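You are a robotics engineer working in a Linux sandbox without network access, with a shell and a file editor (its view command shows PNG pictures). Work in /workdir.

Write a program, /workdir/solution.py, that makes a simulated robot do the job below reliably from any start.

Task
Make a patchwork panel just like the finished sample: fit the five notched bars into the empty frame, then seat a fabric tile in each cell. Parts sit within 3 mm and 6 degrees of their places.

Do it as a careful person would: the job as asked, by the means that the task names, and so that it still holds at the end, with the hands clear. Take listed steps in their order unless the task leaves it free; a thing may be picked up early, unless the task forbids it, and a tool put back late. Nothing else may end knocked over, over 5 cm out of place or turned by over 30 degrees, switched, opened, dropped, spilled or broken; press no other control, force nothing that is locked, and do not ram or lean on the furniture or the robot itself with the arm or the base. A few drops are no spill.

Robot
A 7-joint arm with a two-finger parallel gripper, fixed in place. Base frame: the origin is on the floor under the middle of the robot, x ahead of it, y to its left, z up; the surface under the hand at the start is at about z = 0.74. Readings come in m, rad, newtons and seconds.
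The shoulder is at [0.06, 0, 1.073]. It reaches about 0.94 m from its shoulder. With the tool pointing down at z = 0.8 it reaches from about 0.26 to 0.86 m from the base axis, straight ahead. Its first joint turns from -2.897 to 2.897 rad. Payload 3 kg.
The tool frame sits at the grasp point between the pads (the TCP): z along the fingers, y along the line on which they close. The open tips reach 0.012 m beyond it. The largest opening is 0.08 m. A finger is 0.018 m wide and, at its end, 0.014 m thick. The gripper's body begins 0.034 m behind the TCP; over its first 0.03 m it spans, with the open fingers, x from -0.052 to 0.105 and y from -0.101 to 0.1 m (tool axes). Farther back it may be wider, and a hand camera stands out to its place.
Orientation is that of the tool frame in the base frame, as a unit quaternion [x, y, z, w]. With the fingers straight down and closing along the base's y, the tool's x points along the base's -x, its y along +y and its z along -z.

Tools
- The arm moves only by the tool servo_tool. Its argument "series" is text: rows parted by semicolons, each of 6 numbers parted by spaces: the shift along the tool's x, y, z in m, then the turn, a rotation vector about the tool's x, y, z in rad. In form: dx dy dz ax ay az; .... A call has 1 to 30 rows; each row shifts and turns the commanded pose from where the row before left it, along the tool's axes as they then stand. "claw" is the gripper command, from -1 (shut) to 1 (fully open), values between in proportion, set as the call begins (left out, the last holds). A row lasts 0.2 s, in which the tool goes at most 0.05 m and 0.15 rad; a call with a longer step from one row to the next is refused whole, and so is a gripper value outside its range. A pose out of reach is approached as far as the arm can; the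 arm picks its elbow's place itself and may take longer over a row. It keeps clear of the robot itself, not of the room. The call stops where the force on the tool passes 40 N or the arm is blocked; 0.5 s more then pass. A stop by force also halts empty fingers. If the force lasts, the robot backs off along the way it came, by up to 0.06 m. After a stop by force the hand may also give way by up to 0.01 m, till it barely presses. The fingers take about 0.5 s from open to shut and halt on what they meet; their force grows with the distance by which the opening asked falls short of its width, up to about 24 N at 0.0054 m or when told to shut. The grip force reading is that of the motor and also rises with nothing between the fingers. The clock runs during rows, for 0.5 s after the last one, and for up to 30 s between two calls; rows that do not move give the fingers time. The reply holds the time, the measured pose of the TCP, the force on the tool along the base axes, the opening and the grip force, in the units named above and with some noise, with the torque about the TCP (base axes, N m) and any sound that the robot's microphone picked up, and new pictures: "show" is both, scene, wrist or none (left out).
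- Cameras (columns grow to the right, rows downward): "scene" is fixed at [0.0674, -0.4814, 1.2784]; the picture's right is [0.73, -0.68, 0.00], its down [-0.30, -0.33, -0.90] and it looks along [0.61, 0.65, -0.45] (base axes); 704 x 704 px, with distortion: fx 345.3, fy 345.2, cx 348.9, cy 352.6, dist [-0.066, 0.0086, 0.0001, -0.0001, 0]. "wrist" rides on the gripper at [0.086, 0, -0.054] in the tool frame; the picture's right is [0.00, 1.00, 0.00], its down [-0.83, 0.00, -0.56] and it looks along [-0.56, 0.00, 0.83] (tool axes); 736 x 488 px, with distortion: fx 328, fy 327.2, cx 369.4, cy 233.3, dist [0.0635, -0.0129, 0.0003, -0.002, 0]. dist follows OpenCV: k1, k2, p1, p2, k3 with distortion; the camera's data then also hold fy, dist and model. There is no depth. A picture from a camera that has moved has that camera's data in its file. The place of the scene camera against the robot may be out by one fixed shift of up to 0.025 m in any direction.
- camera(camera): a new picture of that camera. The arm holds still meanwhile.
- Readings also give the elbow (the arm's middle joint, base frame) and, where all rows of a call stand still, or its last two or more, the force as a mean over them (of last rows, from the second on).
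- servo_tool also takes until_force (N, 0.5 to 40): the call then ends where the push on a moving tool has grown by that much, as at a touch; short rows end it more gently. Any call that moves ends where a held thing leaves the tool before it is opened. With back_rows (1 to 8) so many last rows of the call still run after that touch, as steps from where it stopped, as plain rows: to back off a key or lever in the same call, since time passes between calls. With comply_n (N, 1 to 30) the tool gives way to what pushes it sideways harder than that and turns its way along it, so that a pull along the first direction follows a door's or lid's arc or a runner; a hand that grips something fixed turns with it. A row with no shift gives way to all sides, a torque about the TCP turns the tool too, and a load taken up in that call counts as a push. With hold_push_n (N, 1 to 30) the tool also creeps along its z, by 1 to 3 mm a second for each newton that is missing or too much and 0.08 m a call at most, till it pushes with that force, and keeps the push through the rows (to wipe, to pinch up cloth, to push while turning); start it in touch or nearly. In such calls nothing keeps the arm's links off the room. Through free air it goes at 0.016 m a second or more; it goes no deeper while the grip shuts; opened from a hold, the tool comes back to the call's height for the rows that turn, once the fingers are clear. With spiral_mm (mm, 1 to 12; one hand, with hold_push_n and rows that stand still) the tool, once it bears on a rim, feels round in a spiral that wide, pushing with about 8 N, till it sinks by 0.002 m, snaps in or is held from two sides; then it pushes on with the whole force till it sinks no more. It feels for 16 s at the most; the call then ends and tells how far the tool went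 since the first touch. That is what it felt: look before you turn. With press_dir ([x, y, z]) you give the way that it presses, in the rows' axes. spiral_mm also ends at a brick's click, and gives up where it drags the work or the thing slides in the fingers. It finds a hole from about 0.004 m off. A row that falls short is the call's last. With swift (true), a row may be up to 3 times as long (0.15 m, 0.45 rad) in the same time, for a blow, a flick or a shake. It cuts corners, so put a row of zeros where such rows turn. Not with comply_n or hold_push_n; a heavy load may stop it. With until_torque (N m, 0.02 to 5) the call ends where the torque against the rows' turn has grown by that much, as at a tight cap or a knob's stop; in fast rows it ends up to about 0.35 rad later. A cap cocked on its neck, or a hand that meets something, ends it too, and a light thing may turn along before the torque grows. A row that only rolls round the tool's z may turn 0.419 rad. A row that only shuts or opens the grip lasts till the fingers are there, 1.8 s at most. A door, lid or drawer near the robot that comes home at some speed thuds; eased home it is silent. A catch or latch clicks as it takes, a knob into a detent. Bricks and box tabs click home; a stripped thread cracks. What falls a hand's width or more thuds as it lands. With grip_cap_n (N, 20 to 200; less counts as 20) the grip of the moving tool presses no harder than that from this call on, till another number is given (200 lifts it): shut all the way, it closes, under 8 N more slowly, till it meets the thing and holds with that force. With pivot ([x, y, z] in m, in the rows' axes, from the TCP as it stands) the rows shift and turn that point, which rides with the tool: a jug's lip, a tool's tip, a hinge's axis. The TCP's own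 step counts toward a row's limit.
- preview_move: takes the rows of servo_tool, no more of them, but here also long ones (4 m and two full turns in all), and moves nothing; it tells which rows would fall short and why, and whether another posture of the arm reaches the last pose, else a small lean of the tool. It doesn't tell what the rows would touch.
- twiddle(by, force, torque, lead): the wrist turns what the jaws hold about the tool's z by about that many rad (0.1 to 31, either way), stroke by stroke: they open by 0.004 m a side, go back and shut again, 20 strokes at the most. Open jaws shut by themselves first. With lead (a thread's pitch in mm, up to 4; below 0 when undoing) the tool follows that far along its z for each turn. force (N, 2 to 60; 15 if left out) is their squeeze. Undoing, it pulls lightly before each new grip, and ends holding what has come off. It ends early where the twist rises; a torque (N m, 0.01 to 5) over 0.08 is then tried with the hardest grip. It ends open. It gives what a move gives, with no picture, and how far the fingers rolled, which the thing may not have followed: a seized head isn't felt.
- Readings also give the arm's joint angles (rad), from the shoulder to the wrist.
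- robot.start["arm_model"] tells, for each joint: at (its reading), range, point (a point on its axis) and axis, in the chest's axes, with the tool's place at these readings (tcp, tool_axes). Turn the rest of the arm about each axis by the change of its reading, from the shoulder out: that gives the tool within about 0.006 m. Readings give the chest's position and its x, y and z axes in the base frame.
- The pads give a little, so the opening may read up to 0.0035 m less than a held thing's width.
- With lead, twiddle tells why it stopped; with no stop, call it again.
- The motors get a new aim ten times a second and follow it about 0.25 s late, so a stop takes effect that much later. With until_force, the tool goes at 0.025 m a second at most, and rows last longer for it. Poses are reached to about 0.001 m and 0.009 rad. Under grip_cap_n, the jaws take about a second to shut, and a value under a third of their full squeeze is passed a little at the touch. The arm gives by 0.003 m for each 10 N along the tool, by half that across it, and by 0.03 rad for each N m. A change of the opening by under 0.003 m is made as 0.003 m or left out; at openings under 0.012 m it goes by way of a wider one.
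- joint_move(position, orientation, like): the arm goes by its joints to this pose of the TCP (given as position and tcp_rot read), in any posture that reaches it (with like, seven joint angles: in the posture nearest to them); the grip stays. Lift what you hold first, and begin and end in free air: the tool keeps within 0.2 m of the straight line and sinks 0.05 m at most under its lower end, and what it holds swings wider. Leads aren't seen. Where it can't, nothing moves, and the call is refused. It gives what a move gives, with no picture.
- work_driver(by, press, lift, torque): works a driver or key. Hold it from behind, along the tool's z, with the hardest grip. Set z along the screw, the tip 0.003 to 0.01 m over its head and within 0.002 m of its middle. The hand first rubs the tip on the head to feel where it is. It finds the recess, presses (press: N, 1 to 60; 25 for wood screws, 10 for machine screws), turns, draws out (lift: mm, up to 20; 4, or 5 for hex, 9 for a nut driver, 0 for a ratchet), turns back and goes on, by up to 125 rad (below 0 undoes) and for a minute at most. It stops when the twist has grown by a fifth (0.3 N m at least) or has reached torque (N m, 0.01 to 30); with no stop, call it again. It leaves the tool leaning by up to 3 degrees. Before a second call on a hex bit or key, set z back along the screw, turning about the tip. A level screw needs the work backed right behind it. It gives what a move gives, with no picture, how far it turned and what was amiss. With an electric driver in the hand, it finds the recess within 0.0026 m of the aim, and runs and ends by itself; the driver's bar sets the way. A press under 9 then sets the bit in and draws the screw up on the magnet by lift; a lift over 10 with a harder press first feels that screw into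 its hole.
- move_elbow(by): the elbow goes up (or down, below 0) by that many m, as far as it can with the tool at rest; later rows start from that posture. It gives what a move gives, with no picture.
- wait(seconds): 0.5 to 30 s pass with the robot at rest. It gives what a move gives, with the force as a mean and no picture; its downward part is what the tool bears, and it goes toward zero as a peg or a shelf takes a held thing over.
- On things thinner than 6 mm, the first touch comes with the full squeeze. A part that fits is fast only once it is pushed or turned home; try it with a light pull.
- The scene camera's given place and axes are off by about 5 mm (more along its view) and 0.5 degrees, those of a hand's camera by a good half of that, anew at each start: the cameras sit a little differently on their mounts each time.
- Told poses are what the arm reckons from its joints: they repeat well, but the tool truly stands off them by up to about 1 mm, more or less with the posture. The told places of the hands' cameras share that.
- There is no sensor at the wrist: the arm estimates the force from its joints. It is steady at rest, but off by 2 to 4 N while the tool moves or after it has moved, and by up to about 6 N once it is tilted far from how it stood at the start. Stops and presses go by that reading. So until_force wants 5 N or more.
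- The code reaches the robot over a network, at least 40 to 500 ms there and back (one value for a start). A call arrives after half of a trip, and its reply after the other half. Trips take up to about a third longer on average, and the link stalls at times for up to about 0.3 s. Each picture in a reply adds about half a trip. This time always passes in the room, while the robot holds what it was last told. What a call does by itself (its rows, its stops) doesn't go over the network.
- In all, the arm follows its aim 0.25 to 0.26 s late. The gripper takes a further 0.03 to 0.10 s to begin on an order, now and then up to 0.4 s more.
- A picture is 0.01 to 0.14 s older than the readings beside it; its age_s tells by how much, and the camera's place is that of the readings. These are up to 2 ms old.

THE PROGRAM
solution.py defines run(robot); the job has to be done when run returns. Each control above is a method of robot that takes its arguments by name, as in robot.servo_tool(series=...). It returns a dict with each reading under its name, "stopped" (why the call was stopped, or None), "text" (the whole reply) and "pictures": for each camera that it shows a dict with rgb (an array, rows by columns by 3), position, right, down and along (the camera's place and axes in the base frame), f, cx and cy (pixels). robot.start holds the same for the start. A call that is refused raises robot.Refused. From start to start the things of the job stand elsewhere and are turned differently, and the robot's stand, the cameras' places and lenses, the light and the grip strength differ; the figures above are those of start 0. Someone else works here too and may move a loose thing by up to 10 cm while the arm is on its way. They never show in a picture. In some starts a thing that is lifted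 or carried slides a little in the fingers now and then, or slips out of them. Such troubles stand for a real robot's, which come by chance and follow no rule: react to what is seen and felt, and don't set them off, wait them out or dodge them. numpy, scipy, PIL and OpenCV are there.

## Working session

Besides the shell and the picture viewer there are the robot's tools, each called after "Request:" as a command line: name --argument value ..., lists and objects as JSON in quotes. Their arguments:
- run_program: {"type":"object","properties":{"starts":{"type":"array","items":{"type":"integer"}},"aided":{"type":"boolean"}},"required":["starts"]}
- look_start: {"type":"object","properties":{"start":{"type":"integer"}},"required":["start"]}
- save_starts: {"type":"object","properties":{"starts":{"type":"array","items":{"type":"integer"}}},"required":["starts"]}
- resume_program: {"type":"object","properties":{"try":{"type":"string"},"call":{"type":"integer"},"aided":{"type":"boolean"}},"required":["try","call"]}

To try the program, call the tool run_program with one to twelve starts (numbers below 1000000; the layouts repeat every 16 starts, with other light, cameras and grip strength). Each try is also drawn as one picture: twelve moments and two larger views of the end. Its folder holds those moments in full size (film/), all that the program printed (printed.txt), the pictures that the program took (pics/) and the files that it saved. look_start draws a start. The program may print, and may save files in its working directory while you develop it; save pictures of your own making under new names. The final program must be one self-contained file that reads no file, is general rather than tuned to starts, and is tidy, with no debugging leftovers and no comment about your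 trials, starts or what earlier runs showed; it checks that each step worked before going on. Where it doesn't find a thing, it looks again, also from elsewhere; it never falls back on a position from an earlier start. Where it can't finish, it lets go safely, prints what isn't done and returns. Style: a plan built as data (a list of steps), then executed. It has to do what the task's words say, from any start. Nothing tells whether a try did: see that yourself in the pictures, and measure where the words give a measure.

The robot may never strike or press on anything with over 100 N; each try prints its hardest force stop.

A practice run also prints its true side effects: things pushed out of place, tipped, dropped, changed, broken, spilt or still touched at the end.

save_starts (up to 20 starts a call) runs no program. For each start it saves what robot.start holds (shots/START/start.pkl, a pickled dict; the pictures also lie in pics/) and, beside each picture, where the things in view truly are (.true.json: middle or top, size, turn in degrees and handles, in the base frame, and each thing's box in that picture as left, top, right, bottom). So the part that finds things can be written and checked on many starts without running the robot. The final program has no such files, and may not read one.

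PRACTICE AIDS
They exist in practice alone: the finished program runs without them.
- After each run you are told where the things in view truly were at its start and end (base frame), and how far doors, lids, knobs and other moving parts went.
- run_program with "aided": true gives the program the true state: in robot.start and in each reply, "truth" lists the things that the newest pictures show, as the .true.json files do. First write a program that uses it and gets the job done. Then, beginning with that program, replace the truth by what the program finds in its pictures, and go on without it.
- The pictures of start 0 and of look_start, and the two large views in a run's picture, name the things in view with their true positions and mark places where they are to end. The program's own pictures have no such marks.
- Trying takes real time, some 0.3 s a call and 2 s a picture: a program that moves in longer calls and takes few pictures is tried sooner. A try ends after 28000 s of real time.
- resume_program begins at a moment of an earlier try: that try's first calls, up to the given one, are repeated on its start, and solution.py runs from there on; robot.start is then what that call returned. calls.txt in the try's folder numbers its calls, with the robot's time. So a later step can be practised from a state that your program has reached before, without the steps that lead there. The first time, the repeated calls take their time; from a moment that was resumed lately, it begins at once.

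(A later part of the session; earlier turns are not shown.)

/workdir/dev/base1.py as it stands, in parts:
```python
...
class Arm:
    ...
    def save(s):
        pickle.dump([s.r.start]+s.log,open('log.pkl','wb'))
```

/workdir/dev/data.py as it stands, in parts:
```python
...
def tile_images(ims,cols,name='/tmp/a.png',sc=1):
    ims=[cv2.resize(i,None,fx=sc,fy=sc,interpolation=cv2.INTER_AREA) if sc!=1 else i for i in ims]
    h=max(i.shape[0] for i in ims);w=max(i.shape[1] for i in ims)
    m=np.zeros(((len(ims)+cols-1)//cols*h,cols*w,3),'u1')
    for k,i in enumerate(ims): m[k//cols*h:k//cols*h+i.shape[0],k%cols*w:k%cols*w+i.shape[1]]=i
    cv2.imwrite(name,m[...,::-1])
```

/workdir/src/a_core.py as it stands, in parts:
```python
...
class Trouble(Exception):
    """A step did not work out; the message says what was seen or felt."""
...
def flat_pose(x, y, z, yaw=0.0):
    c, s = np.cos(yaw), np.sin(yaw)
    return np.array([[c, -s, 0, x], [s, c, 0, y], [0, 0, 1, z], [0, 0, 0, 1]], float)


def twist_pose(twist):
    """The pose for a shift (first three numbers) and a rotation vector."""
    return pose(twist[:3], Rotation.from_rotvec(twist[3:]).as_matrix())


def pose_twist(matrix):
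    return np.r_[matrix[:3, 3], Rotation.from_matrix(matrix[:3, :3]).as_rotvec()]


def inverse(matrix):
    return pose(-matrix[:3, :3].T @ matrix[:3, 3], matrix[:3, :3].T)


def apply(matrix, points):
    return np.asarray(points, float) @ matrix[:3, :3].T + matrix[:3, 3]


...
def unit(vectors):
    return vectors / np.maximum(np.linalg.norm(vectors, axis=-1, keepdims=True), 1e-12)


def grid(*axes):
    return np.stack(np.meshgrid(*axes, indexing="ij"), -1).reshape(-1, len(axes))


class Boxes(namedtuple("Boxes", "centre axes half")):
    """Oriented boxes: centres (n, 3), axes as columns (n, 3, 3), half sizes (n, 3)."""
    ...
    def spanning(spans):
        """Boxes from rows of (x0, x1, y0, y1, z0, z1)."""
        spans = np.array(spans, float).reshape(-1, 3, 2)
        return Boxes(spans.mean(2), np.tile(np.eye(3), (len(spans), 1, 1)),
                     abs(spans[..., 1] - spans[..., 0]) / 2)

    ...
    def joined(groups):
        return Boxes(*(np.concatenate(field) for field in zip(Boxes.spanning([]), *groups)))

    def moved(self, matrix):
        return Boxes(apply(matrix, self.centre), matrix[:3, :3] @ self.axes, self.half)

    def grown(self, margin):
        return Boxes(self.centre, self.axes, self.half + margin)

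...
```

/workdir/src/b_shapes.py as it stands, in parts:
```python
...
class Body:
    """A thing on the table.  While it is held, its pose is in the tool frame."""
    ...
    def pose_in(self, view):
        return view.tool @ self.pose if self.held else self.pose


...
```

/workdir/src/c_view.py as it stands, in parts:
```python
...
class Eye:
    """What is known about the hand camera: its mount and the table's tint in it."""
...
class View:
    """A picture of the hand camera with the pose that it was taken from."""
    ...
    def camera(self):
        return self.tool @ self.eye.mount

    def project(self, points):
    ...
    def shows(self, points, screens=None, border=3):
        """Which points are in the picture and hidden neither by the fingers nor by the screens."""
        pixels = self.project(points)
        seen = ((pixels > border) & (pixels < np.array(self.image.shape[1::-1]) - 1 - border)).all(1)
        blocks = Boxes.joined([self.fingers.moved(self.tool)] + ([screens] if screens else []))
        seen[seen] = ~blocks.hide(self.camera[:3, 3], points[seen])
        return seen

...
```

```bash
cd /workdir && cat src/b_shapes.py src/c_view.py dev/build.sh dev/data.py
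```

```text
# -------------------------------------------------------------------- shapes

class Shape:
    """Boxes (for collisions and occlusion) and sampled edges (for fitting).

    An edge is (start, end, normal of one face, normal of the other face).
    """

    def __init__(self, boxes, edges=(), spacing=0.004, rounding=0.0, outline_only=False):
        self.boxes, self.rounding, self.outline_only = boxes, rounding, outline_only
        rows = []
        for start, end, first, second in (np.array(edge, float) for edge in edges):
            length = np.linalg.norm(end - start)
            count = max(3, round(length / spacing))
            inset = min(0.002 / length, 0.28)
            for share in np.linspace(inset, 1 - inset, count):
                rows.append([start + share * (end - start), unit(end - start), unit(first), unit(second)])
        self.point, self.tangent, self.first, self.second = np.reshape(rows, (-1, 4, 3)).transpose(1, 0, 2)


def mirrored(edges, *axes):
    """The edges together with their mirror images in the given axes."""
    edges = np.array(edges, float)
    for axis in axes:
        edges = np.concatenate([edges, edges * np.where(np.arange(3) == axis, -1, 1)])
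    return list(edges)


def lattice_lines(cells):
    """Where the bars run between so many cells."""
    return (np.arange(1, cells) - cells / 2) * PITCH


def stretches(length, gaps):
    """What is left of a line of this length between slots at the given places."""
    cuts = [-length / 2] + [gap + side * SLOT_WIDTH / 2 for gap in gaps for side in (-1, 1)] + [length / 2]
    return list(zip(cuts[::2], cuts[1::2]))


def frame_shape():
    """Origin on the table under the middle, x along the length."""
    def long_walls(length, width, inner_length, inner_width, cells):
        z, outer, inner = FRAME_HEIGHT, width / 2, inner_width / 2
        back, half = inner + SLOT_DEPTH, SLOT_WIDTH / 2
        edges = [((-length / 2, outer, z), (length / 2, outer, z), UP, (0, 1, 0))]
        for a, b in stretches(inner_length, lattice_lines(cells)):
            edges.append(((a, inner, z), (b, inner, z), UP, (0, -1, 0)))
        for x in lattice_lines(cells):
            edges.append(((x - half, back, z), (x + half, back, z), UP, (0, -1, 0)))
            edges += [((x + s * half, inner, z), (x + s * half, back, z), UP, (-s, 0, 0)) for s in (-1, 1)]
        spans = [(-length / 2, length / 2, s * back, s * outer, 0, z) for s in (-1, 1)]
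        spans += [(a, b, s * inner, s * back, 0, z)
                  for a, b in stretches(length, lattice_lines(cells)) for s in (-1, 1)]
        return np.array(mirrored(edges, 1)), np.array(spans)

    edges, spans = long_walls(FRAME_LENGTH, FRAME_WIDTH, OPENING_LENGTH, OPENING_WIDTH, COLUMNS)
    end_edges, end_spans = long_walls(FRAME_WIDTH, FRAME_LENGTH, OPENING_WIDTH, OPENING_LENGTH, ROWS)
    floor = (-FRAME_LENGTH / 2, FRAME_LENGTH / 2, -FRAME_WIDTH / 2, FRAME_WIDTH / 2, 0, FRAME_FLOOR)
    return Shape(Boxes.spanning([floor, *spans, *end_spans[:, [2, 3, 0, 1, 4, 5]]]),
                 [*edges, *end_edges[..., [1, 0, 2]]], spacing=0.004, rounding=0.0005)


def bar_shape(kind):
    """Origin under the middle, x along it; long bars are notched above, short ones below."""
    length, y, z = BAR_LENGTH[kind], BAR_WIDTH / 2, BAR_HEIGHT
    whole = [(-length / 2, length / 2)]
    cut = stretches(length, lattice_lines(COLUMNS if kind == "long" else ROWS))
    upper, lower = (cut, whole) if kind == "long" else (whole, cut)
    edges = []
    for pieces, level, outer, facing in ((upper, z / 2, z, UP), (lower, z / 2, 0, -UP)):
        for a, b in pieces:
            edges += mirrored([((a, y, outer), (b, y, outer), facing, (0, 1, 0))], 1)
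            for x, side in ((a, -1), (b, 1)):
                edges.append(((x, -y, outer), (x, y, outer), facing, (side, 0, 0)))
                edges += mirrored([((x, y, level), (x, y, outer), (side, 0, 0), (0, 1, 0))], 1)
    spans = [(a, b, -y, y, z / 2, z) for a, b in upper] + [(a, b, -y, y, 0, z / 2) for a, b in lower]
    return Shape(Boxes.spanning(spans), edges, spacing=0.003, rounding=0.0008)


def tile_shape():
    """Origin under the middle; the blue half of a two-colour tile lies toward (1, 1)."""
    side, top, low, high = TILE_SIDE / 2, TILE_TOP_SIDE / 2, TILE_SHOULDER, TILE_HEIGHT
    bevel = np.array([high - low, 0, side - top])
    edges = np.array([((side, -side, 0), (side, side, 0), (1, 0, 0), -UP),
                      ((side, -side, low), (side, side, low), (1, 0, 0), bevel),
                      ((top, -top, high), (top, top, high), bevel, UP),
                      ((side, side, 0), (side, side, low), (1, 0, 0), (0, 1, 0))], float)
    turned = [edge @ flat_pose(0, 0, 0, k * QUARTER)[:3, :3].T for k in range(4) for edge in edges]
    return Shape(Boxes.spanning([(-side, side, -side, side, 0, low), (-top, top, -top, top, low, high)]),
                 turned, spacing=0.002, outline_only=True)


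def rack_shape():
    """Origin on the table under the middle; the bars lie along x."""
    x, y = RACK_WIDTH / 2, RACK_LENGTH / 2
    edges = (mirrored([((x, -y, 0.004), (x, y, 0.004), UP, (1, 0, 0))], 0)
             + mirrored([((-x, y, 0.004), (x, y, 0.004), UP, (0, 1, 0))], 1))
    teeth = stretches(RACK_LENGTH, RACK_PITCH * np.arange(-2, 3))
    spans = [(-x, x, -y, y, 0, 0.005)] + [(s * 0.054, s * 0.07, a, b, 0, 0.022) for a, b in teeth for s in (-1, 1)]
    return Shape(Boxes.spanning(spans), edges)


# The sample panel on its easel, whose origin is on the table under the middle
# of its front edge, with x toward the back.  The panel's y runs up the slope.
PANEL_ON_EASEL = (pose((0.0965, 0, 0.0945), Rotation.from_euler("y", -SAMPLE_SLOPE).as_matrix())
                  @ flat_pose(0, 0, 0, -QUARTER))


def easel_shape():
    x, y = FRAME_LENGTH / 2, FRAME_WIDTH / 2
    stand = Boxes.spanning([(0, 0.184, -0.12, 0.12, 0, 0.008), (-0.002, 0.02, -0.12, 0.12, 0, 0.037),
                            (0.11, 0.184, -0.09, 0.09, 0, 0.12)])
    panel = Boxes.spanning([(-x, x, -y, y, 0, FRAME_HEIGHT), (-0.11, 0.11, -0.082, 0.082, 0, 0.035)])
    rim = (mirrored([((-x, y, FRAME_HEIGHT), (x, y, FRAME_HEIGHT), UP, (0, 1, 0))])
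           + mirrored([((x, -y, FRAME_HEIGHT), (x, y, FRAME_HEIGHT), UP, (1, 0, 0))], 0))
    turn = PANEL_ON_EASEL[:3, :3].T
    edges = [(*apply(PANEL_ON_EASEL, edge[:2]), *(edge[2:] @ turn)) for edge in rim]
    return Shape(Boxes.joined([stand, panel.moved(PANEL_ON_EASEL)]), edges)


def finger_boxes(opening):
    """The fingers in the tool frame: tips first, then their shanks."""
    gap = opening / 2
    parts = [(0.009, 0, 0.014, -0.006, 0.012), (0.0105, 0.005, 0.02, -0.016, -0.006),
             (0.0105, 0.009, 0.0265, -0.036, -0.016)]
    return Boxes.spanning([(-x, x, s * (gap + inner), s * (gap + outer), low, high)
                           for x, inner, outer, low, high in parts for s in (-1, 1)])


HAND = Boxes.spanning([
    (-0.019, 0.019, -0.095, 0.095, -0.044, -0.034),  # underside of the palm
    (-0.025, 0.025, -0.103, 0.101, -0.07, -0.044),   # palm
    (-0.032, 0.032, -0.105, 0.101, -0.13, -0.07),    # back of the hand
    (-0.053, -0.02, -0.025, 0.025, -0.095, -0.04),   # block opposite the camera
    (0.07, 0.111, -0.018, 0.018, -0.082, -0.041),    # camera
    (0.02, 0.08, -0.008, 0.008, -0.105, -0.062),     # camera boom
    (-0.055, 0.055, -0.075, 0.095, -0.28, -0.13)])   # wrist

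TILE_KINDS = ("red", "yellow", "blue", "two-colour")
SHAPES = {"frame": frame_shape(), "rack": rack_shape(), "easel": easel_shape(),
          **{kind: bar_shape(kind) for kind in BAR_LENGTH}, **dict.fromkeys(TILE_KINDS, tile_shape())}


class Body:
    """A thing on the table.  While it is held, its pose is in the tool frame."""

    def __init__(self, kind, matrix):
        self.kind, self.pose, self.held = kind, matrix, False

    @property
    def shape(self):
        return SHAPES[self.kind]

    @property
    def is_bar(self):
        return self.kind in BAR_LENGTH

    @property
    def xy(self):
        return self.pose[:2, 3]

    def pose_in(self, view):
        return view.tool @ self.pose if self.held else self.pose


def boxes_of(bodies):
    return Boxes.joined([body.shape.boxes.moved(body.pose) for body in bodies if not body.held])


# ------------------------------------------------------------------ pictures

MATERIALS = ("other", "table", "dark", "wood", "cream", "red", "yellow", "blue")
FABRIC = ("cream", "red", "yellow", "blue")


def tool_pose(reply):
    return pose(reply["position"], Rotation.from_quat(reply["tcp_rot"]).as_matrix())


def told_camera_pose(picture):
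    axes = np.array([picture["right"], picture["down"], picture["along"]]).T
    return pose(picture["position"], Rotation.from_matrix(axes).as_matrix())


class Eye:
    """What is known about the hand camera: its mount and the table's tint in it."""

    def __init__(self, reply):
        self.told_mount = inverse(tool_pose(reply)) @ told_camera_pose(reply["pictures"]["wrist"])
        self.mount = self.told_mount.copy()
        self.tint = np.zeros(2)

    def learn_tint(self, views):
        """The commonest colour within reach of the arm is the table's."""
        spots = grid(np.arange(0.3, 0.9, 0.01), np.arange(-0.4, 0.4, 0.01), [TABLE_Z])
        tints = np.concatenate([view.sample(view.chroma(), spots[view.shows(spots)]) for view in views])
        counts, a, b = np.histogram2d(*tints.T, bins=100, range=[(-1, 1), (-1, 1)])
        i, j = np.unravel_index(cv2.GaussianBlur(counts, (0, 0), 1).argmax(), counts.shape)
        self.tint = np.median(tints[np.hypot(*(tints - (a[i] + 0.01, b[j] + 0.01)).T) < 0.08], axis=0)


class View:
    """A picture of the hand camera with the pose that it was taken from."""

    def __init__(self, reply, eye):
        self.picture, self.eye = reply["pictures"]["wrist"], eye
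        self.tool = told_camera_pose(self.picture) @ inverse(eye.told_mount)
        self.fingers = finger_boxes(reply["gripper_width"]).grown(0.002)
        self.image = cv2.GaussianBlur(np.asarray(self.picture["rgb"], np.float32), (0, 0), 0.7)
        self._labels = None

    @property
    def camera(self):
        return self.tool @ self.eye.mount

    def project(self, points):
        local = apply(inverse(self.camera), points)
        depth = np.maximum(local[..., 2], 1e-4)
        x, y = local[..., 0] / depth, local[..., 1] / depth
        k1, k2, p1, p2, k3 = self.picture.get("dist", np.zeros(5))
        r2 = np.minimum(x * x + y * y, 2.5)
        radial = 1 + r2 * (k1 + r2 * (k2 + r2 * k3))
        xy = np.clip(x * y, -2, 2)
        u = x * radial + 2 * p1 * xy + p2 * (r2 + 2 * np.minimum(x * x, 2.5))
        v = y * radial + 2 * p2 * xy + p1 * (r2 + 2 * np.minimum(y * y, 2.5))
        return np.stack([self.picture["f"] * u + self.picture["cx"],
                         self.picture.get("fy", self.picture["f"]) * v + self.picture["cy"]], -1)

    def shows(self, points, screens=None, border=3):
        """Which points are in the picture and hidden neither by the fingers nor by the screens."""
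        pixels = self.project(points)
        seen = ((pixels > border) & (pixels < np.array(self.image.shape[1::-1]) - 1 - border)).all(1)
        blocks = Boxes.joined([self.fingers.moved(self.tool)] + ([screens] if screens else []))
        seen[seen] = ~blocks.hide(self.camera[:3, 3], points[seen])
        return seen

    def sample(self, image, points):
        pixels = np.rint(self.project(points)).astype(int)
        return image[np.clip(pixels[..., 1], 0, image.shape[0] - 1), np.clip(pixels[..., 0], 0, image.shape[1] - 1)]

    def chroma(self):
        """log(red / green) and log(blue / green): these hardly change with the shade."""
        logs = np.log(cv2.GaussianBlur(self.image, (0, 0), 0.8) + 8)
        return logs[..., ::2] - logs[..., 1:2]

    @property
    def labels(self):
        """For each pixel, the index of its material."""
        if self._labels is None:
            a, b = np.moveaxis(self.chroma() - self.eye.tint, 2, 0)
            warmth, pink = a - b, a + b
            rules = {"red": (a > 0.75) & (b > -0.55), "yellow": b < -0.95, "blue": warmth < -0.3,
                     "table": (abs(warmth) < 0.16) & (abs(pink) < 0.14),
                     "dark": (warmth > 0.2) & (pink > -0.02), "wood": warmth > 0.56, "cream": warmth > 0.3}
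            self._labels = np.select(list(rules.values()), [MATERIALS.index(name) for name in rules]).astype(np.uint8)
        return self._labels

    def mask(self, materials):
        return np.isin(self.labels, [MATERIALS.index(name) for name in materials])


#!/bin/bash
# builds solution.py from src; "dev" appends the logging hooks; an extra file may follow
cd /workdir
cat src/*.py > lib.py
cp lib.py solution.py
for f in "$@"; do cat $f >> solution.py; done
python3 -c "import ast;ast.parse(open('solution.py').read())"
import sys,glob,pickle; sys.path.insert(0,'/workdir')
from lib import *
np.set_printoptions(precision=4,suppress=True,linewidth=170)
PAL=np.array([(255,0,255),(110,130,150),(70,40,30),(0,170,0),(240,240,220),(220,0,0),(240,200,0),(0,0,200)],'u1')
def survey(s):
    L=pickle.load(open(glob.glob(f'/workdir/runs/00[67]_start{s}/log.pkl')[0],'rb')); T={}
    for r in L:
        for t in r.get('truth',[]): T[(t['name'],tuple(t['centre']))]=t
    eye=Eye(L[0]); V=[View(r,eye) for r in L[1:] if 'wrist' in r['pictures']]
    eye.learn_tint(V[1:])
    return eye,V,list(T.values())
def tile_images(ims,cols,name='/tmp/a.png',sc=1):
    ims=[cv2.resize(i,None,fx=sc,fy=sc,interpolation=cv2.INTER_AREA) if sc!=1 else i for i in ims]
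    h=max(i.shape[0] for i in ims);w=max(i.shape[1] for i in ims)
    m=np.zeros(((len(ims)+cols-1)//cols*h,cols*w,3),'u1')
    for k,i in enumerate(ims): m[k//cols*h:k//cols*h+i.shape[0],k%cols*w:k%cols*w+i.shape[1]]=i
    cv2.imwrite(name,m[...,::-1])
```

```bash
cd /workdir && cat dev/base1.py dev/meas_frame.py dev/mont.py dev/zoom.py; ls runs/002_start0/pics | head -80; ls runs/004_start0/pics | wc -l
```

```text
import numpy as np, pickle
from scipy.spatial.transform import Rotation as Rot
def tool_rotation(yaw, lean=0.0, roll=0.0):
    return Rot.from_euler('z', yaw).as_matrix() @ np.diag([-1.,1,-1]) @ Rot.from_euler('YX', [lean,roll]).as_matrix()
class Arm:
    def __init__(s, robot):
        s.r=robot; s.last=robot.start; s.log=[]
        s.cmd=np.r_[s.last['position'],0,0,0]
    def go(s,t,**k):
        t=np.array(t,float); d=t-s.cmd
        n=int(max(1,np.ceil(np.linalg.norm(d[:3])/0.045),np.ceil(np.linalg.norm(d[3:])/0.13)))
        W=[s.cmd+d*i/n for i in range(n+1)]
        rows=[]
        for a,b in zip(W,W[1:]):
            Ra,Rb=tool_rotation(*a[3:]),tool_rotation(*b[3:])
            rows.append(list(Ra.T@(b[:3]-a[:3]))+list(Rot.from_matrix(Ra.T@Rb).as_rotvec()))
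        rows.append([0]*6)
        while len(rows)>30:
            s.call(rows[:25]); rows=rows[25:]
        s.cmd=t
        return s.call(rows,**k)
    def call(s,rows,**k):
        s.last=s.r.servo_tool(series='; '.join(' '.join('%.6f'%v for v in r) for r in rows),**k)
        s.log.append(s.last)
        return s.last
    def save(s):
        pickle.dump([s.r.start]+s.log,open('log.pkl','wb'))
import sys; sys.path.insert(0,'dev')
from geo import *
L=pickle.load(open('runs/002_start0/log.pkl','rb'))
V=[L[i]['pictures']['wrist'] for i in (5,6,7,8,9,10,14)]
FM=np.zeros((488,736),'u1'); cv2.fillPoly(FM,[np.array([(0,470),(170,318),(246,318),(250,380),(225,425),(170,488),(0,488)]),np.array([(736,450),(575,318),(498,318),(492,380),(520,425),(570,488),(736,488)])],1)
names='x y yaw L W l w s d p zf'.split()
def model(q):
    x,y,yaw,Lo,W,l,w,s,d,p,zf=q[:11]
    E=[]
    def seg(a,b,n,z=0.764,tag=0):
        a=np.array(a);b=np.array(b)
        for t in (np.arange(n)+0.5)/n: E.append((*(a+(b-a)*(0.15+0.7*t if n<5 else 0.04+.92*t)),z,*((b-a)/np.linalg.norm(b-a)),0,tag))
    for sg in (1,-1):
        seg((-Lo/2,sg*W/2),(Lo/2,sg*W/2),40); seg((sg*Lo/2,-W/2),(sg*Lo/2,W/2),30)
        for c in (-1.5,-.5,.5,1.5): seg((c*p-.023,sg*w/2),(c*p+.023,sg*w/2),8,tag=1); seg((c*p-.023,sg*w/2),(c*p+.023,sg*w/2),8,zf,tag=2)
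        for c in (-1,0,1): seg((sg*l/2,c*p-.023),(sg*l/2,c*p+.023),8,tag=1); seg((sg*l/2,c*p-.023),(sg*l/2,c*p+.023),8,zf,tag=2)
        for c in (-1,0,1):
            for e in (1,-1): seg((c*p+e*s/2,sg*w/2),(c*p+e*s/2,sg*(w/2+d)),3,tag=3)
            seg((c*p-s/2,sg*(w/2+d)),(c*p+s/2,sg*(w/2+d)),3,tag=4)
        for c in (-.5,.5):
            for e in (1,-1): seg((sg*l/2,c*p+e*s/2),(sg*(l/2+d),c*p+e*s/2),3,tag=3)
            seg((sg*(l/2+d),c*p-s/2),(sg*(l/2+d),c*p+s/2),3,tag=4)
    E=np.array(E); R=Rot.from_euler('z',yaw).as_matrix()
    return E[:,:3]@R.T+[x,y,0],E[:,3:6]@R.T,E[:,6]
q=np.array([.671,.052,np.radians(-84),.257,.2,.221,.164,.009,.008,.057,.750,0,0,0,0,0,0])
for rad in (10,7,5,3,2,2,2):
    P,D,tag=model(q); obs=[]
    for v in V:
        uv=project(v,q[11:],P); t=project(v,q[11:],P+D*1e-4)-uv; t/=np.linalg.norm(t,axis=1)[:,None]+1e-12; n=np.c_[-t[:,1],t[:,0]]
        ok=(uv[:,0]>6)&(uv[:,0]<730)&(uv[:,1]>6)&(uv[:,1]<482)
        ok[ok]&=FM[uv[ok,1].astype(int),uv[ok,0].astype(int)]==0
        if rad>4: ok&=tag==0
        img=cv2.GaussianBlur(v['rgb'].astype('f4'),(0,0),0.7)
        o,g=search(img,uv,n,rad); ok&=g>5
        obs.append((ok,uv+o[:,None]*n,n))
    q0=q.copy()
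    def res(q):
        P=model(q)[0]
        return np.concatenate([((project(v,q[11:],P[ok])-m[ok])*n[ok]).sum(1) for v,(ok,m,n) in zip(V,obs)]+[(q-q0)*(100 if rad<4 else np.array([0,0,0]+[1e5]*8+[100]*6))])
    r=least_squares(res,q,loss='cauchy',f_scale=0.3 if rad<4 else 1,x_scale=1e-3); q=r.x
    print(rad,len(r.fun),np.median(abs(r.fun)).round(3),dict(zip(names,(q*1000).round(2).tolist())),(q[11:]*1000).round(2))
np.save('/tmp/corr0.npy',q[11:])
P,D,tag=model(q); out=[]
for v in V[:4]:
    im=(255*(v['rgb']/255.)**.6).astype('u1')
    for u in project(v,q[11:],P): cv2.circle(im,(int(u[0]*16),int(u[1]*16)),12,(0,255,0),-1,cv2.LINE_AA,4)
    out.append(im)
cv2.imwrite('/tmp/a.png',np.vstack([np.hstack(out[:2]),np.hstack(out[2:])])[...,::-1])
for v,(ok,m,n) in zip(V,obs):
    e=((project(v,q[11:],P[ok])-m[ok])*n[ok]).sum(1); print(ok.sum(),np.median(abs(e)).round(2))
import sys,cv2,numpy as np
out=sys.argv[1]; cols=int(sys.argv[2]); sc=float(sys.argv[3]); fs=sys.argv[4:]
ims=[cv2.resize(cv2.imread(f),None,fx=sc,fy=sc,interpolation=cv2.INTER_CUBIC if sc>=1 else cv2.INTER_AREA) for f in fs]
h=max(i.shape[0] for i in ims);w=max(i.shape[1] for i in ims)
rows=(len(ims)+cols-1)//cols
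m=np.zeros((rows*h,cols*w,3),'u1')
for k,i in enumerate(ims):
    cv2.putText(i,fs[k].split('/')[-1][:12],(5,18),0,0.55,(255,0,255),1)
    m[k//cols*h:k//cols*h+i.shape[0],k%cols*w:k%cols*w+i.shape[1]]=i
cv2.imwrite(out,m)
import sys,cv2,numpy as np
# out cols  then file,x,y,w,h,scale[,gamma]
out=sys.argv[1]; cols=int(sys.argv[2]); ims=[]
for a in sys.argv[3:]:
    t=a.split(','); x,y,w,h=map(int,t[1:5]); sc=float(t[5]); g=float(t[6]) if len(t)>6 else 1
    i=cv2.imread(t[0])[y:y+h,x:x+w]
    i=cv2.resize(i,None,fx=sc,fy=sc,interpolation=cv2.INTER_CUBIC)
    ims.append((255*(i/255.)**g).astype('u1'))
h=max(i.shape[0] for i in ims);w=max(i.shape[1] for i in ims)
rows=(len(ims)+cols-1)//cols
m=np.zeros((rows*h,cols*w,3),'u1')
for k,i in enumerate(ims):
    m[k//cols*h:k//cols*h+i.shape[0],k%cols*w:k%cols*w+i.shape[1]]=i
cv2.imwrite(out,m)
000_scene.json
000_scene.png
000_wrist.json
000_wrist.png
001_wrist.json
001_wrist.png
002_wrist.json
002_wrist.png
003_wrist.json
003_wrist.png
005_wrist.json
005_wrist.png
006_wrist.json
006_wrist.png
008_wrist.json
008_wrist.png
009_wrist.json
009_wrist.png
010_wrist.json
010_wrist.png
012_wrist.json
012_wrist.png
013_wrist.json
013_wrist.png
014_wrist.json
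014_wrist.png
016_wrist.json
016_wrist.png
017_wrist.json
017_wrist.png
018_wrist.json
018_wrist.png
56
```

View /workdir/start0/pics/000_scene.png

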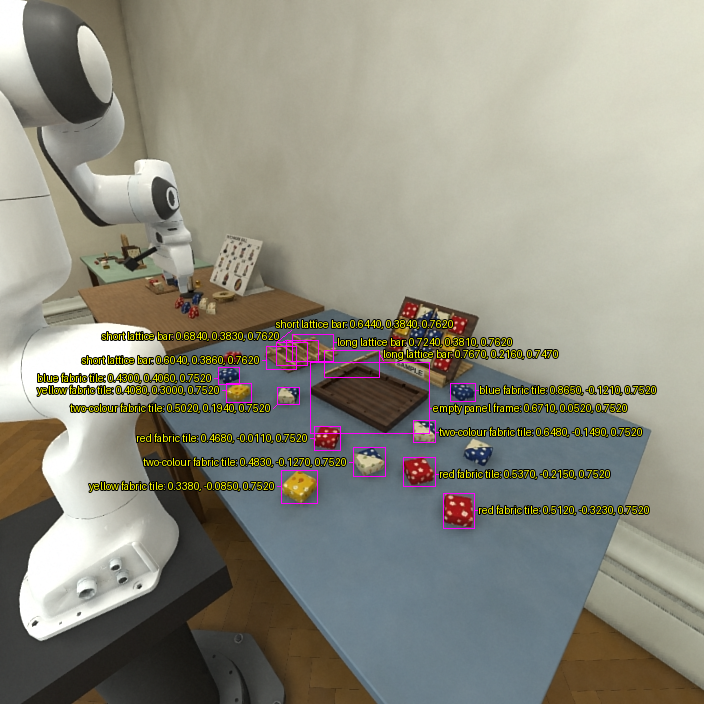

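```bash
cd /workdir && python3 dev/mont.py /tmp/a.png 2 1 runs/002_start0/pics/001_wrist.png runs/002_start0/pics/002_wrist.png runs/002_start0/pics/003_wrist.png runs/002_start0/pics/005_wrist.png runs/002_start0/pics/012_wrist.png runs/002_start0/pics/016_wrist.png; python3 - <<'E'
import pickle,numpy as np
for run in ('002_start0','004_start0'):
    L=pickle.load(open(f'/workdir/runs/{run}/log.pkl','rb'))
    for i,r in enumerate(L):
        if 'wrist' in r['pictures']: print(run,i,r['position'],r['tcp_rot'],r['gripper_width'])
E
```

```text
002_start0 0 [0.3452, 0.44, 1.0411] [0.0, 1.0, -0.001, 0.0] 0.08
002_start0 1 [0.6006, 0.38, 0.8595] [0.0, 1.0, -0.001, -0.001] 0.08
002_start0 2 [0.66, 0.3798, 0.8106] [0.0, 1.0, 0.0, 0.0] 0.08
002_start0 3 [0.6595, 0.3801, 0.8093] [-0.5, 0.866, -0.002, 0.001] 0.08
002_start0 4 [0.6603, 0.38, 0.8101] [0.708, -0.706, -0.001, 0.001] 0.08
002_start0 5 [0.6696, 0.0496, 0.8788] [0.002, 1.0, 0.002, -0.001] 0.08
002_start0 6 [0.6699, 0.0494, 0.8095] [-0.054, 0.999, -0.002, 0.0] 0.08
002_start0 7 [0.6697, 0.0505, 0.8098] [0.67, 0.742, 0.001, 0.001] 0.08
002_start0 8 [0.6701, 0.0494, 0.8998] [-0.001, 0.965, 0.0, 0.261] 0.08
002_start0 9 [0.7493, 0.0497, 0.9197] [0.001, 0.967, 0.003, 0.256] 0.08
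002_start0 10 [0.5003, 0.1944, 0.88] [0.0, 1.0, -0.001, 0.003] 0.08
002_start0 11 [0.5014, 0.1938, 0.7996] [-0.343, 0.939, 0.0, 0.0] 0.08
002_start0 12 [0.4087, 0.3007, 0.8007] [-0.188, 0.982, 0.001, -0.001] 0.08
002_start0 13 [0.43, 0.4063, 0.7996] [0.0, 1.0, -0.001, -0.003] 0.08
002_start0 14 [0.4996, -0.0008, 1.0504] [-0.002, 0.966, 0.002, -0.257] 0.08
004_start0 0 [0.3452, 0.44, 1.0411] [0.0, 1.0, -0.001, 0.0] 0.08
004_start0 9 [0.7492, -0.2017, 0.9487] [-0.415, 0.893, 0.072, 0.158] 0.08
004_start0 10 [0.7997, -0.2192, 0.9003] [-0.564, 0.807, 0.104, 0.144] 0.08
004_start0 11 [0.7001, -0.0002, 0.9986] [0.0, 0.985, -0.002, 0.175] 0.08
004_start0 12 [0.7484, 0.2931, 0.9505] [0.406, 0.897, -0.073, 0.157] 0.08
004_start0 13 [0.7485, 0.2934, 0.9508] [0.406, 0.897, -0.073, 0.157] 0.08
004_start0 16 [0.4292, 0.4059, 0.7851] [-0.001, 0.992, -0.001, 0.127] 0.08
004_start0 17 [0.4305, 0.4064, 0.7908] [-0.001, 0.976, 0.003, 0.217] 0.08
004_start0 18 [0.4307, 0.4058, 0.7999] [-0.378, 0.91, 0.064, 0.159] 0.08
004_start0 19 [0.4292, 0.4059, 0.7896] [0.004, 1.0, 0.001, 0.0] 0.08
004_start0 20 [0.4302, 0.406, 0.7687] [-0.002, 1.0, 0.001, 0.0] 0.08
004_start0 21 [0.4303, 0.4059, 0.7687] [-0.002, 1.0, 0.001, 0.0] 0.0471
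004_start0 22 [0.43, 0.4061, 0.8003] [0.003, 1.0, 0.001, 0.0] 0.0471
004_start0 23 [0.4296, 0.4055, 0.7698] [-0.002, 1.0, -0.006, 0.001] 0.0471
004_start0 24 [0.4302, 0.4065, 0.7703] [0.001, 1.0, 0.004, 0.0] 0.08
004_start0 25 [0.4298, 0.4059, 0.7574] [0.0, 1.0, -0.001, 0.001] 0.08
004_start0 26 [0.43, 0.4058, 0.7573] [0.001, 1.0, -0.001, 0.0] 0.0474
004_start0 27 [0.43, 0.4057, 0.7999] [0.001, 1.0, -0.001, 0.0] 0.0474
004_start0 28 [0.4299, 0.4059, 0.7577] [-0.004, 1.0, 0.003, -0.003] 0.0474
004_start0 29 [0.4307, 0.4069, 0.758] [0.001, 1.0, -0.001, 0.001] 0.08
004_start0 30 [0.4299, 0.4054, 0.8507] [0.001, 1.0, -0.001, 0.001] 0.08
```

View /tmp/a.png

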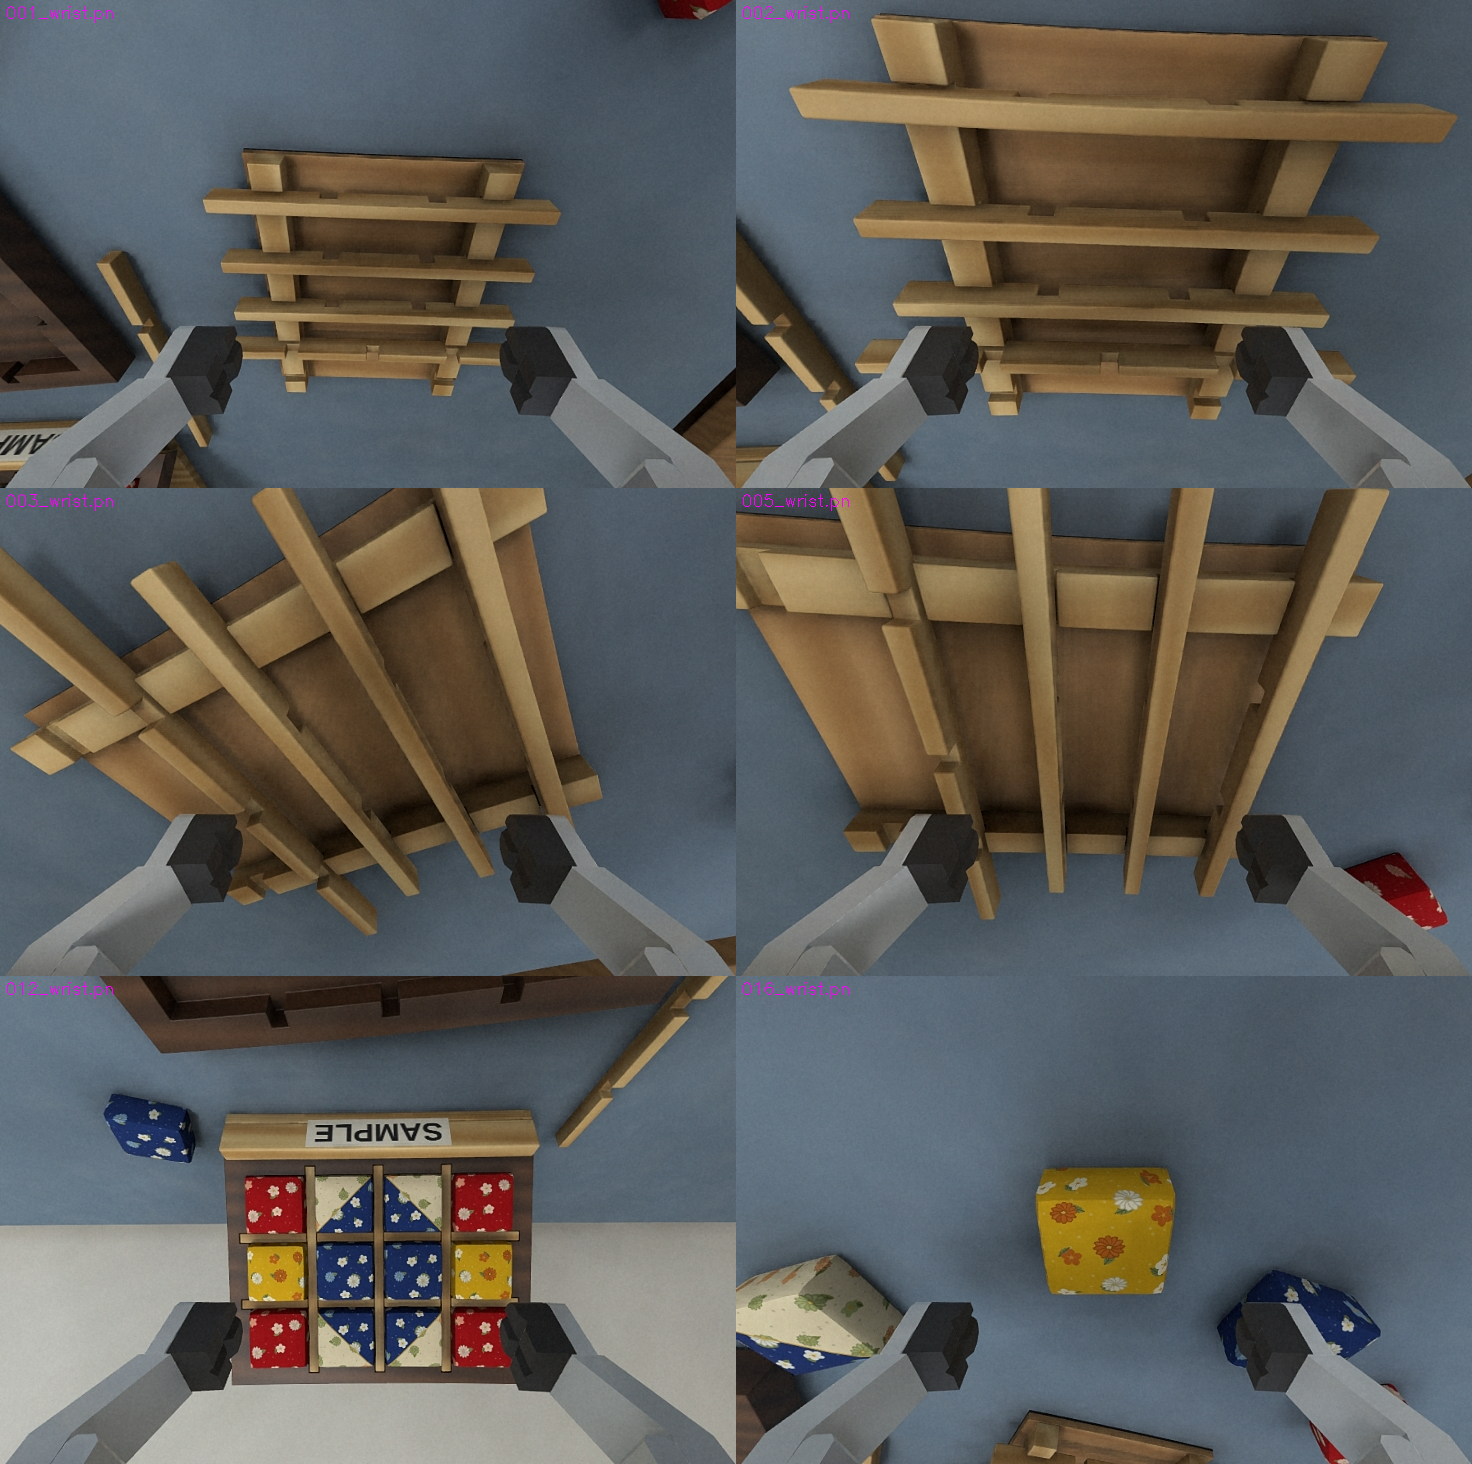

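```bash
cd /workdir && cat > src/d_fit.py <<'E'
# ------------------------------------------------------------ fitting shapes

# How far a pose may be off: shifts along, then turns about the body's x, y, z.
ON_TABLE = np.array([0.01, 0.01, 1e-5, 1e-5, 1e-5, 0.2])
NEAR_TABLE = np.array([0.01, 0.01, 0.001, 0.004, 0.004, 0.2])
ANYWHERE = np.array([0.01, 0.01, 0.005, 0.03, 0.03, 0.2])
PROFILE_STEP = 0.5


class Trace:
    """A body's edges in one view, with the contrast found across each of them."""

    def __init__(self, body, view, screens, reach):
        shape, matrix = body.shape, body.pose_in(view)
        ray = unit(apply(inverse(matrix), view.camera[:3, 3]) - shape.point)
        first, second = (ray * shape.first).sum(1), (ray * shape.second).sum(1)
        outline = (first > 0) != (second > 0)
        crease = (np.minimum(first, second) > 0.2) & (not shape.outline_only)
        middle, grazing = unit(shape.first + shape.second), unit(np.cross(shape.tangent, ray))
        grazing *= np.sign((grazing * middle).sum(1))[:, None]
        local = shape.point + shape.rounding * (np.where(outline[:, None], grazing, middle) - shape.first - shape.second)
        blocks = Boxes.joined([screens.grown(-0.0004), shape.boxes.moved(matrix).grown(-0.0004 - shape.rounding / 2)])
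        used = (outline | crease) & (abs((ray * shape.tangent).sum(1)) < 0.96)
        used[used] = view.shows(apply(matrix, local[used]), blocks)
        self.used, self.outline, local = used, outline[used], local[used]

        self.pixels = view.project(apply(matrix, local))
        slopes = np.stack([view.project(apply(matrix, local + 1e-5 * axis)) - self.pixels for axis in np.eye(3)], 2) / 1e-5
        along = unit(np.einsum("nij,nj->ni", slopes, shape.tangent[used]))
        self.across = along[:, ::-1] * (-1, 1)
        shift = np.einsum("ni,nij->nj", self.across, slopes)
        self.jacobian = np.c_[shift, np.cross(local, shift)]

        count = int(np.ceil(reach(self.jacobian) / PROFILE_STEP)) + 2
        self.offsets = PROFILE_STEP * np.arange(-count, count + 1)
        self.contrast = np.zeros((len(local), len(self.offsets)))
        if len(local):
            line = (self.pixels[:, None] + self.offsets[:, None] * self.across[:, None]).astype(np.float32)
            profile = sum(cv2.remap(view.image, line + np.float32(side * along[:, None]), None, cv2.INTER_LINEAR,
                                    borderMode=cv2.BORDER_REPLICATE) for side in (-1.5, 0, 1.5)) / 3
            brightness = np.linalg.norm(profile.mean(1), axis=1)[:, None] + 40
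            self.contrast = np.linalg.norm(np.gradient(profile, PROFILE_STEP, axis=1), axis=2) / brightness

    def nearest_edges(self):
        """For each sample: the offset of the likeliest edge in pixels, and whether there is one."""
        before, here, after = self.contrast[:, :-2], self.contrast[:, 1:-1], self.contrast[:, 2:]
        offsets = self.offsets[1:-1]
        score = np.where((here > before) & (here >= after), here, 0) * np.exp(-(offsets / offsets[-1]) ** 2)
        rows, best = np.arange(len(score)), score.argmax(1)
        a, b, c = before[rows, best], here[rows, best], after[rows, best]
        found = (score[rows, best] > 0) & (b > 0.018)
        return offsets[best] + PROFILE_STEP * np.where(found, (a - c) / np.minimum(a - 2 * b + c, -1e-9) / 2, 0), found


def search_pose(body, views, screens, spans):
    """Move the body to the pose within the spans (a twist) whose edges meet the most contrast."""
    def reach(jacobian):
        return min(60, np.max(abs(jacobian) @ spans, initial=1))

    traces = [Trace(body, view, screens, reach) for view in views]
    leverage = np.percentile(abs(np.concatenate([trace.jacobian for trace in traces] + [np.zeros((1, 6))])), 80, axis=0)
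    counts = np.clip(np.ceil(spans * leverage / 1.5), 0, 10).astype(int)
    twists = grid(*(np.arange(-n, n + 1) * span / max(n, 1) for n, span in zip(counts, spans)))
    blur = max(1.0, np.max(spans * leverage / np.maximum(counts, 1)) / PROFILE_STEP / 2)
    votes = np.zeros(len(twists))
    for trace in traces:
        if len(trace.contrast):
            evidence = cv2.GaussianBlur(np.minimum(trace.contrast, 0.12), (2 * int(3 * blur) + 1, 1), blur)
            for jacobian, profile in list(zip(trace.jacobian, evidence))[::1 + len(evidence) // 250]:
                votes += np.interp(twists @ jacobian, trace.offsets, profile)
    if votes.max() > 0:
        body.pose = body.pose @ twist_pose(twists[votes.argmax()])


def refine_pose(body, views, screens, leeway, reaches=(4, 3, 2, 2)):
    """Fit the body's edges to the pictures; returns the share of them that were found in place."""
    start, share = body.pose, 0.0
    for pixels in reaches:
        traces = [Trace(body, view, screens, lambda _: pixels) for view in views]
        offsets, found = (np.concatenate(part) for part in zip(*(trace.nearest_edges() for trace in traces)))
        if found.sum() < 12:
            body.pose = start
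            return 0.0
        jacobian, offsets = np.concatenate([trace.jacobian for trace in traces])[found], offsets[found]
        drift, twist, stiffness = pose_twist(inverse(start) @ body.pose), np.zeros(6), np.diag(4 / leeway ** 2)
        for scale in np.geomspace(pixels / 2, pixels / 5, 6):
            weighted = jacobian.T / (1 + ((offsets - jacobian @ twist) / scale) ** 2)
            twist = np.linalg.solve(weighted @ jacobian + stiffness, weighted @ offsets - stiffness @ drift)
        body.pose = body.pose @ twist_pose(twist)
        share = np.sum(abs(offsets - jacobian @ twist) < 1) / len(found)
    return share


def fit_pose(body, views, screens, leeway=ON_TABLE, shift=0.006, turn=0.05):
    """Search over the table's plane, then refine; returns the share of edges found in place."""
    search_pose(body, views, screens, np.array([shift, shift, 0, 0, 0, turn]))
    return refine_pose(body, views, screens, leeway)


def calibrate_mount(eye, frame, views, screens):
    """Find the camera's mount and the frame's pose on which views from several sides agree."""
    sightings = []
    for view in views:
        seen = Body(frame.kind, frame.pose)
        if fit_pose(seen, [view], screens, ANYWHERE, shift=0.009) > 0.5:
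            sightings.append((view.tool, inverse(view.camera) @ seen.pose))
    if len(sightings) < 3:
        raise Trouble("the frame could not be measured from enough sides")

    def unpack(x):
        return eye.told_mount @ twist_pose(x[:6]), frame.pose @ flat_pose(*x[6:])

    def errors(x):
        mount, place = unpack(x)
        misfits = [pose_twist(inverse(place) @ tool @ mount @ seen) / np.repeat([0.0004, 0.002], 3)
                   for tool, seen in sightings]
        return np.concatenate([*misfits, x[:6] / np.repeat([0.003, 0.005], 3), x[8:9] / 0.0005])

    eye.mount, frame.pose = unpack(least_squares(errors, np.zeros(10), x_scale=0.001, loss="soft_l1").x)


E
sed -i 's/^from scipy.spatial.transform import Rotation/from scipy.optimize import least_squares\nfrom scipy.spatial.transform import Rotation/' src/a_core.py
dev/build.sh
cat >> dev/data.py <<'E'

NONE=Boxes.spanning([])
def logviews(run):
    L=pickle.load(open(f'/workdir/runs/{run}/log.pkl','rb')); eye=Eye(L[0])
    return eye,{i:View(r,eye) for i,r in enumerate(L) if 'wrist' in r['pictures']},L
def overlay(view,bodies,screens=NONE,sc=1,gamma=0.7,crop=None):
    im=(255*(np.asarray(view.picture['rgb'])/255.)**gamma).astype('u1')
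    im=cv2.resize(im,None,fx=sc,fy=sc,interpolation=cv2.INTER_CUBIC)
    P=[]
    for b in bodies:
        others=Boxes.joined([screens]+[o.shape.boxes.moved(o.pose_in(view)) for o in bodies if o is not b])
        t=Trace(b,view,others,lambda j:2); o,f=t.nearest_edges(); P.append(t.pixels)
        for p,oo,ff in zip(t.pixels,o,f):
            q=(p+0.5)*sc-0.5
            cv2.circle(im,(int(q[0]*16),int(q[1]*16)),14,(0,255,0) if ff and abs(oo)<1 else (255,0,255),-1,cv2.LINE_AA,4)
    if crop is not None:
        P=np.concatenate(P)*sc
        if len(P):
            lo=np.maximum(P.min(0)-crop,0).astype(int); hi=(P.max(0)+crop).astype(int); im=im[lo[1]:hi[1],lo[0]:hi[0]]
    return im
def show(m): 
    t=pose_twist(m); return 'xyz %s rot(mrad) %s'%(np.round(t[:3]*1000,2),np.round(t[3:]*1000,1))
E
cat > dev/t1.py <<'E'
import sys,time; sys.path.insert(0,'dev')
from data import *
eye,V,L=logviews('002_start0')
fr=Body('frame',flat_pose(.671,.052,.74,np.radians(-84)))
t=time.time()
for i in (5,6,7,8,9):
    b=Body('frame',fr.pose); q=fit_pose(b,[V[i]],NONE,ANYWHERE,shift=.009); print(i,round(q,2),show(inverse(fr.pose)@b.pose))
calibrate_mount(eye,fr,[V[i] for i in (5,6,7,8,9)],NONE)
print(time.time()-t,show(inverse(eye.told_mount)@eye.mount),show(fr.pose))
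for i in (5,6,7,8,9):
    b=Body('frame',fr.pose); q=fit_pose(b,[V[i]],NONE,ANYWHERE,shift=.009); print(i,round(q,2),show(inverse(fr.pose)@b.pose))
np.save('/tmp/mount0.npy',inverse(eye.told_mount)@eye.mount)
tile_images([overlay(V[i],[fr]) for i in (5,6,7,8)],2)
E
python3 dev/t1.py
```

```text
5 0.99 xyz [-1.1  -5.03 -0.39] rot(mrad) [-6.4  2.4 -2.8]
6 0.95 xyz [-0.04 -4.89 -0.23] rot(mrad) [-4.2  2.7 -3. ]
7 0.99 xyz [-3.22 -0.61 -0.23] rot(mrad) [ 4.1  2.3 -2.1]
8 0.75 xyz [-1.96 -7.49 -0.46] rot(mrad) [-2.1  5.4  2.9]
9 1.0 xyz [-0.55 -4.61 -1.87] rot(mrad) [-0.8  2.  -0.7]
0.21779322624206543 xyz [-0.37  2.5   1.97] rot(mrad) [-3.  -2.6 -2.2] xyz [669.59  51.47 739.83] rot(mrad) [    0.      0.  -1467.9]
5 0.99 xyz [-0.1   0.06 -0.22] rot(mrad) [-3.8 -1.3 -0.7]
6 0.95 xyz [ 0.31  0.12 -0.04] rot(mrad) [-1.3 -0.6 -0.9]
7 0.99 xyz [-0.06  0.1  -0.04] rot(mrad) [ 0.5 -0.7 -0. ]
8 1.0 xyz [ 0.02 -0.37 -0.11] rot(mrad) [-3.5 -1.7 -1.5]
9 1.0 xyz [ 0.41  0.17 -0.31] rot(mrad) [ 2.3 -1.2 -0.1]
```

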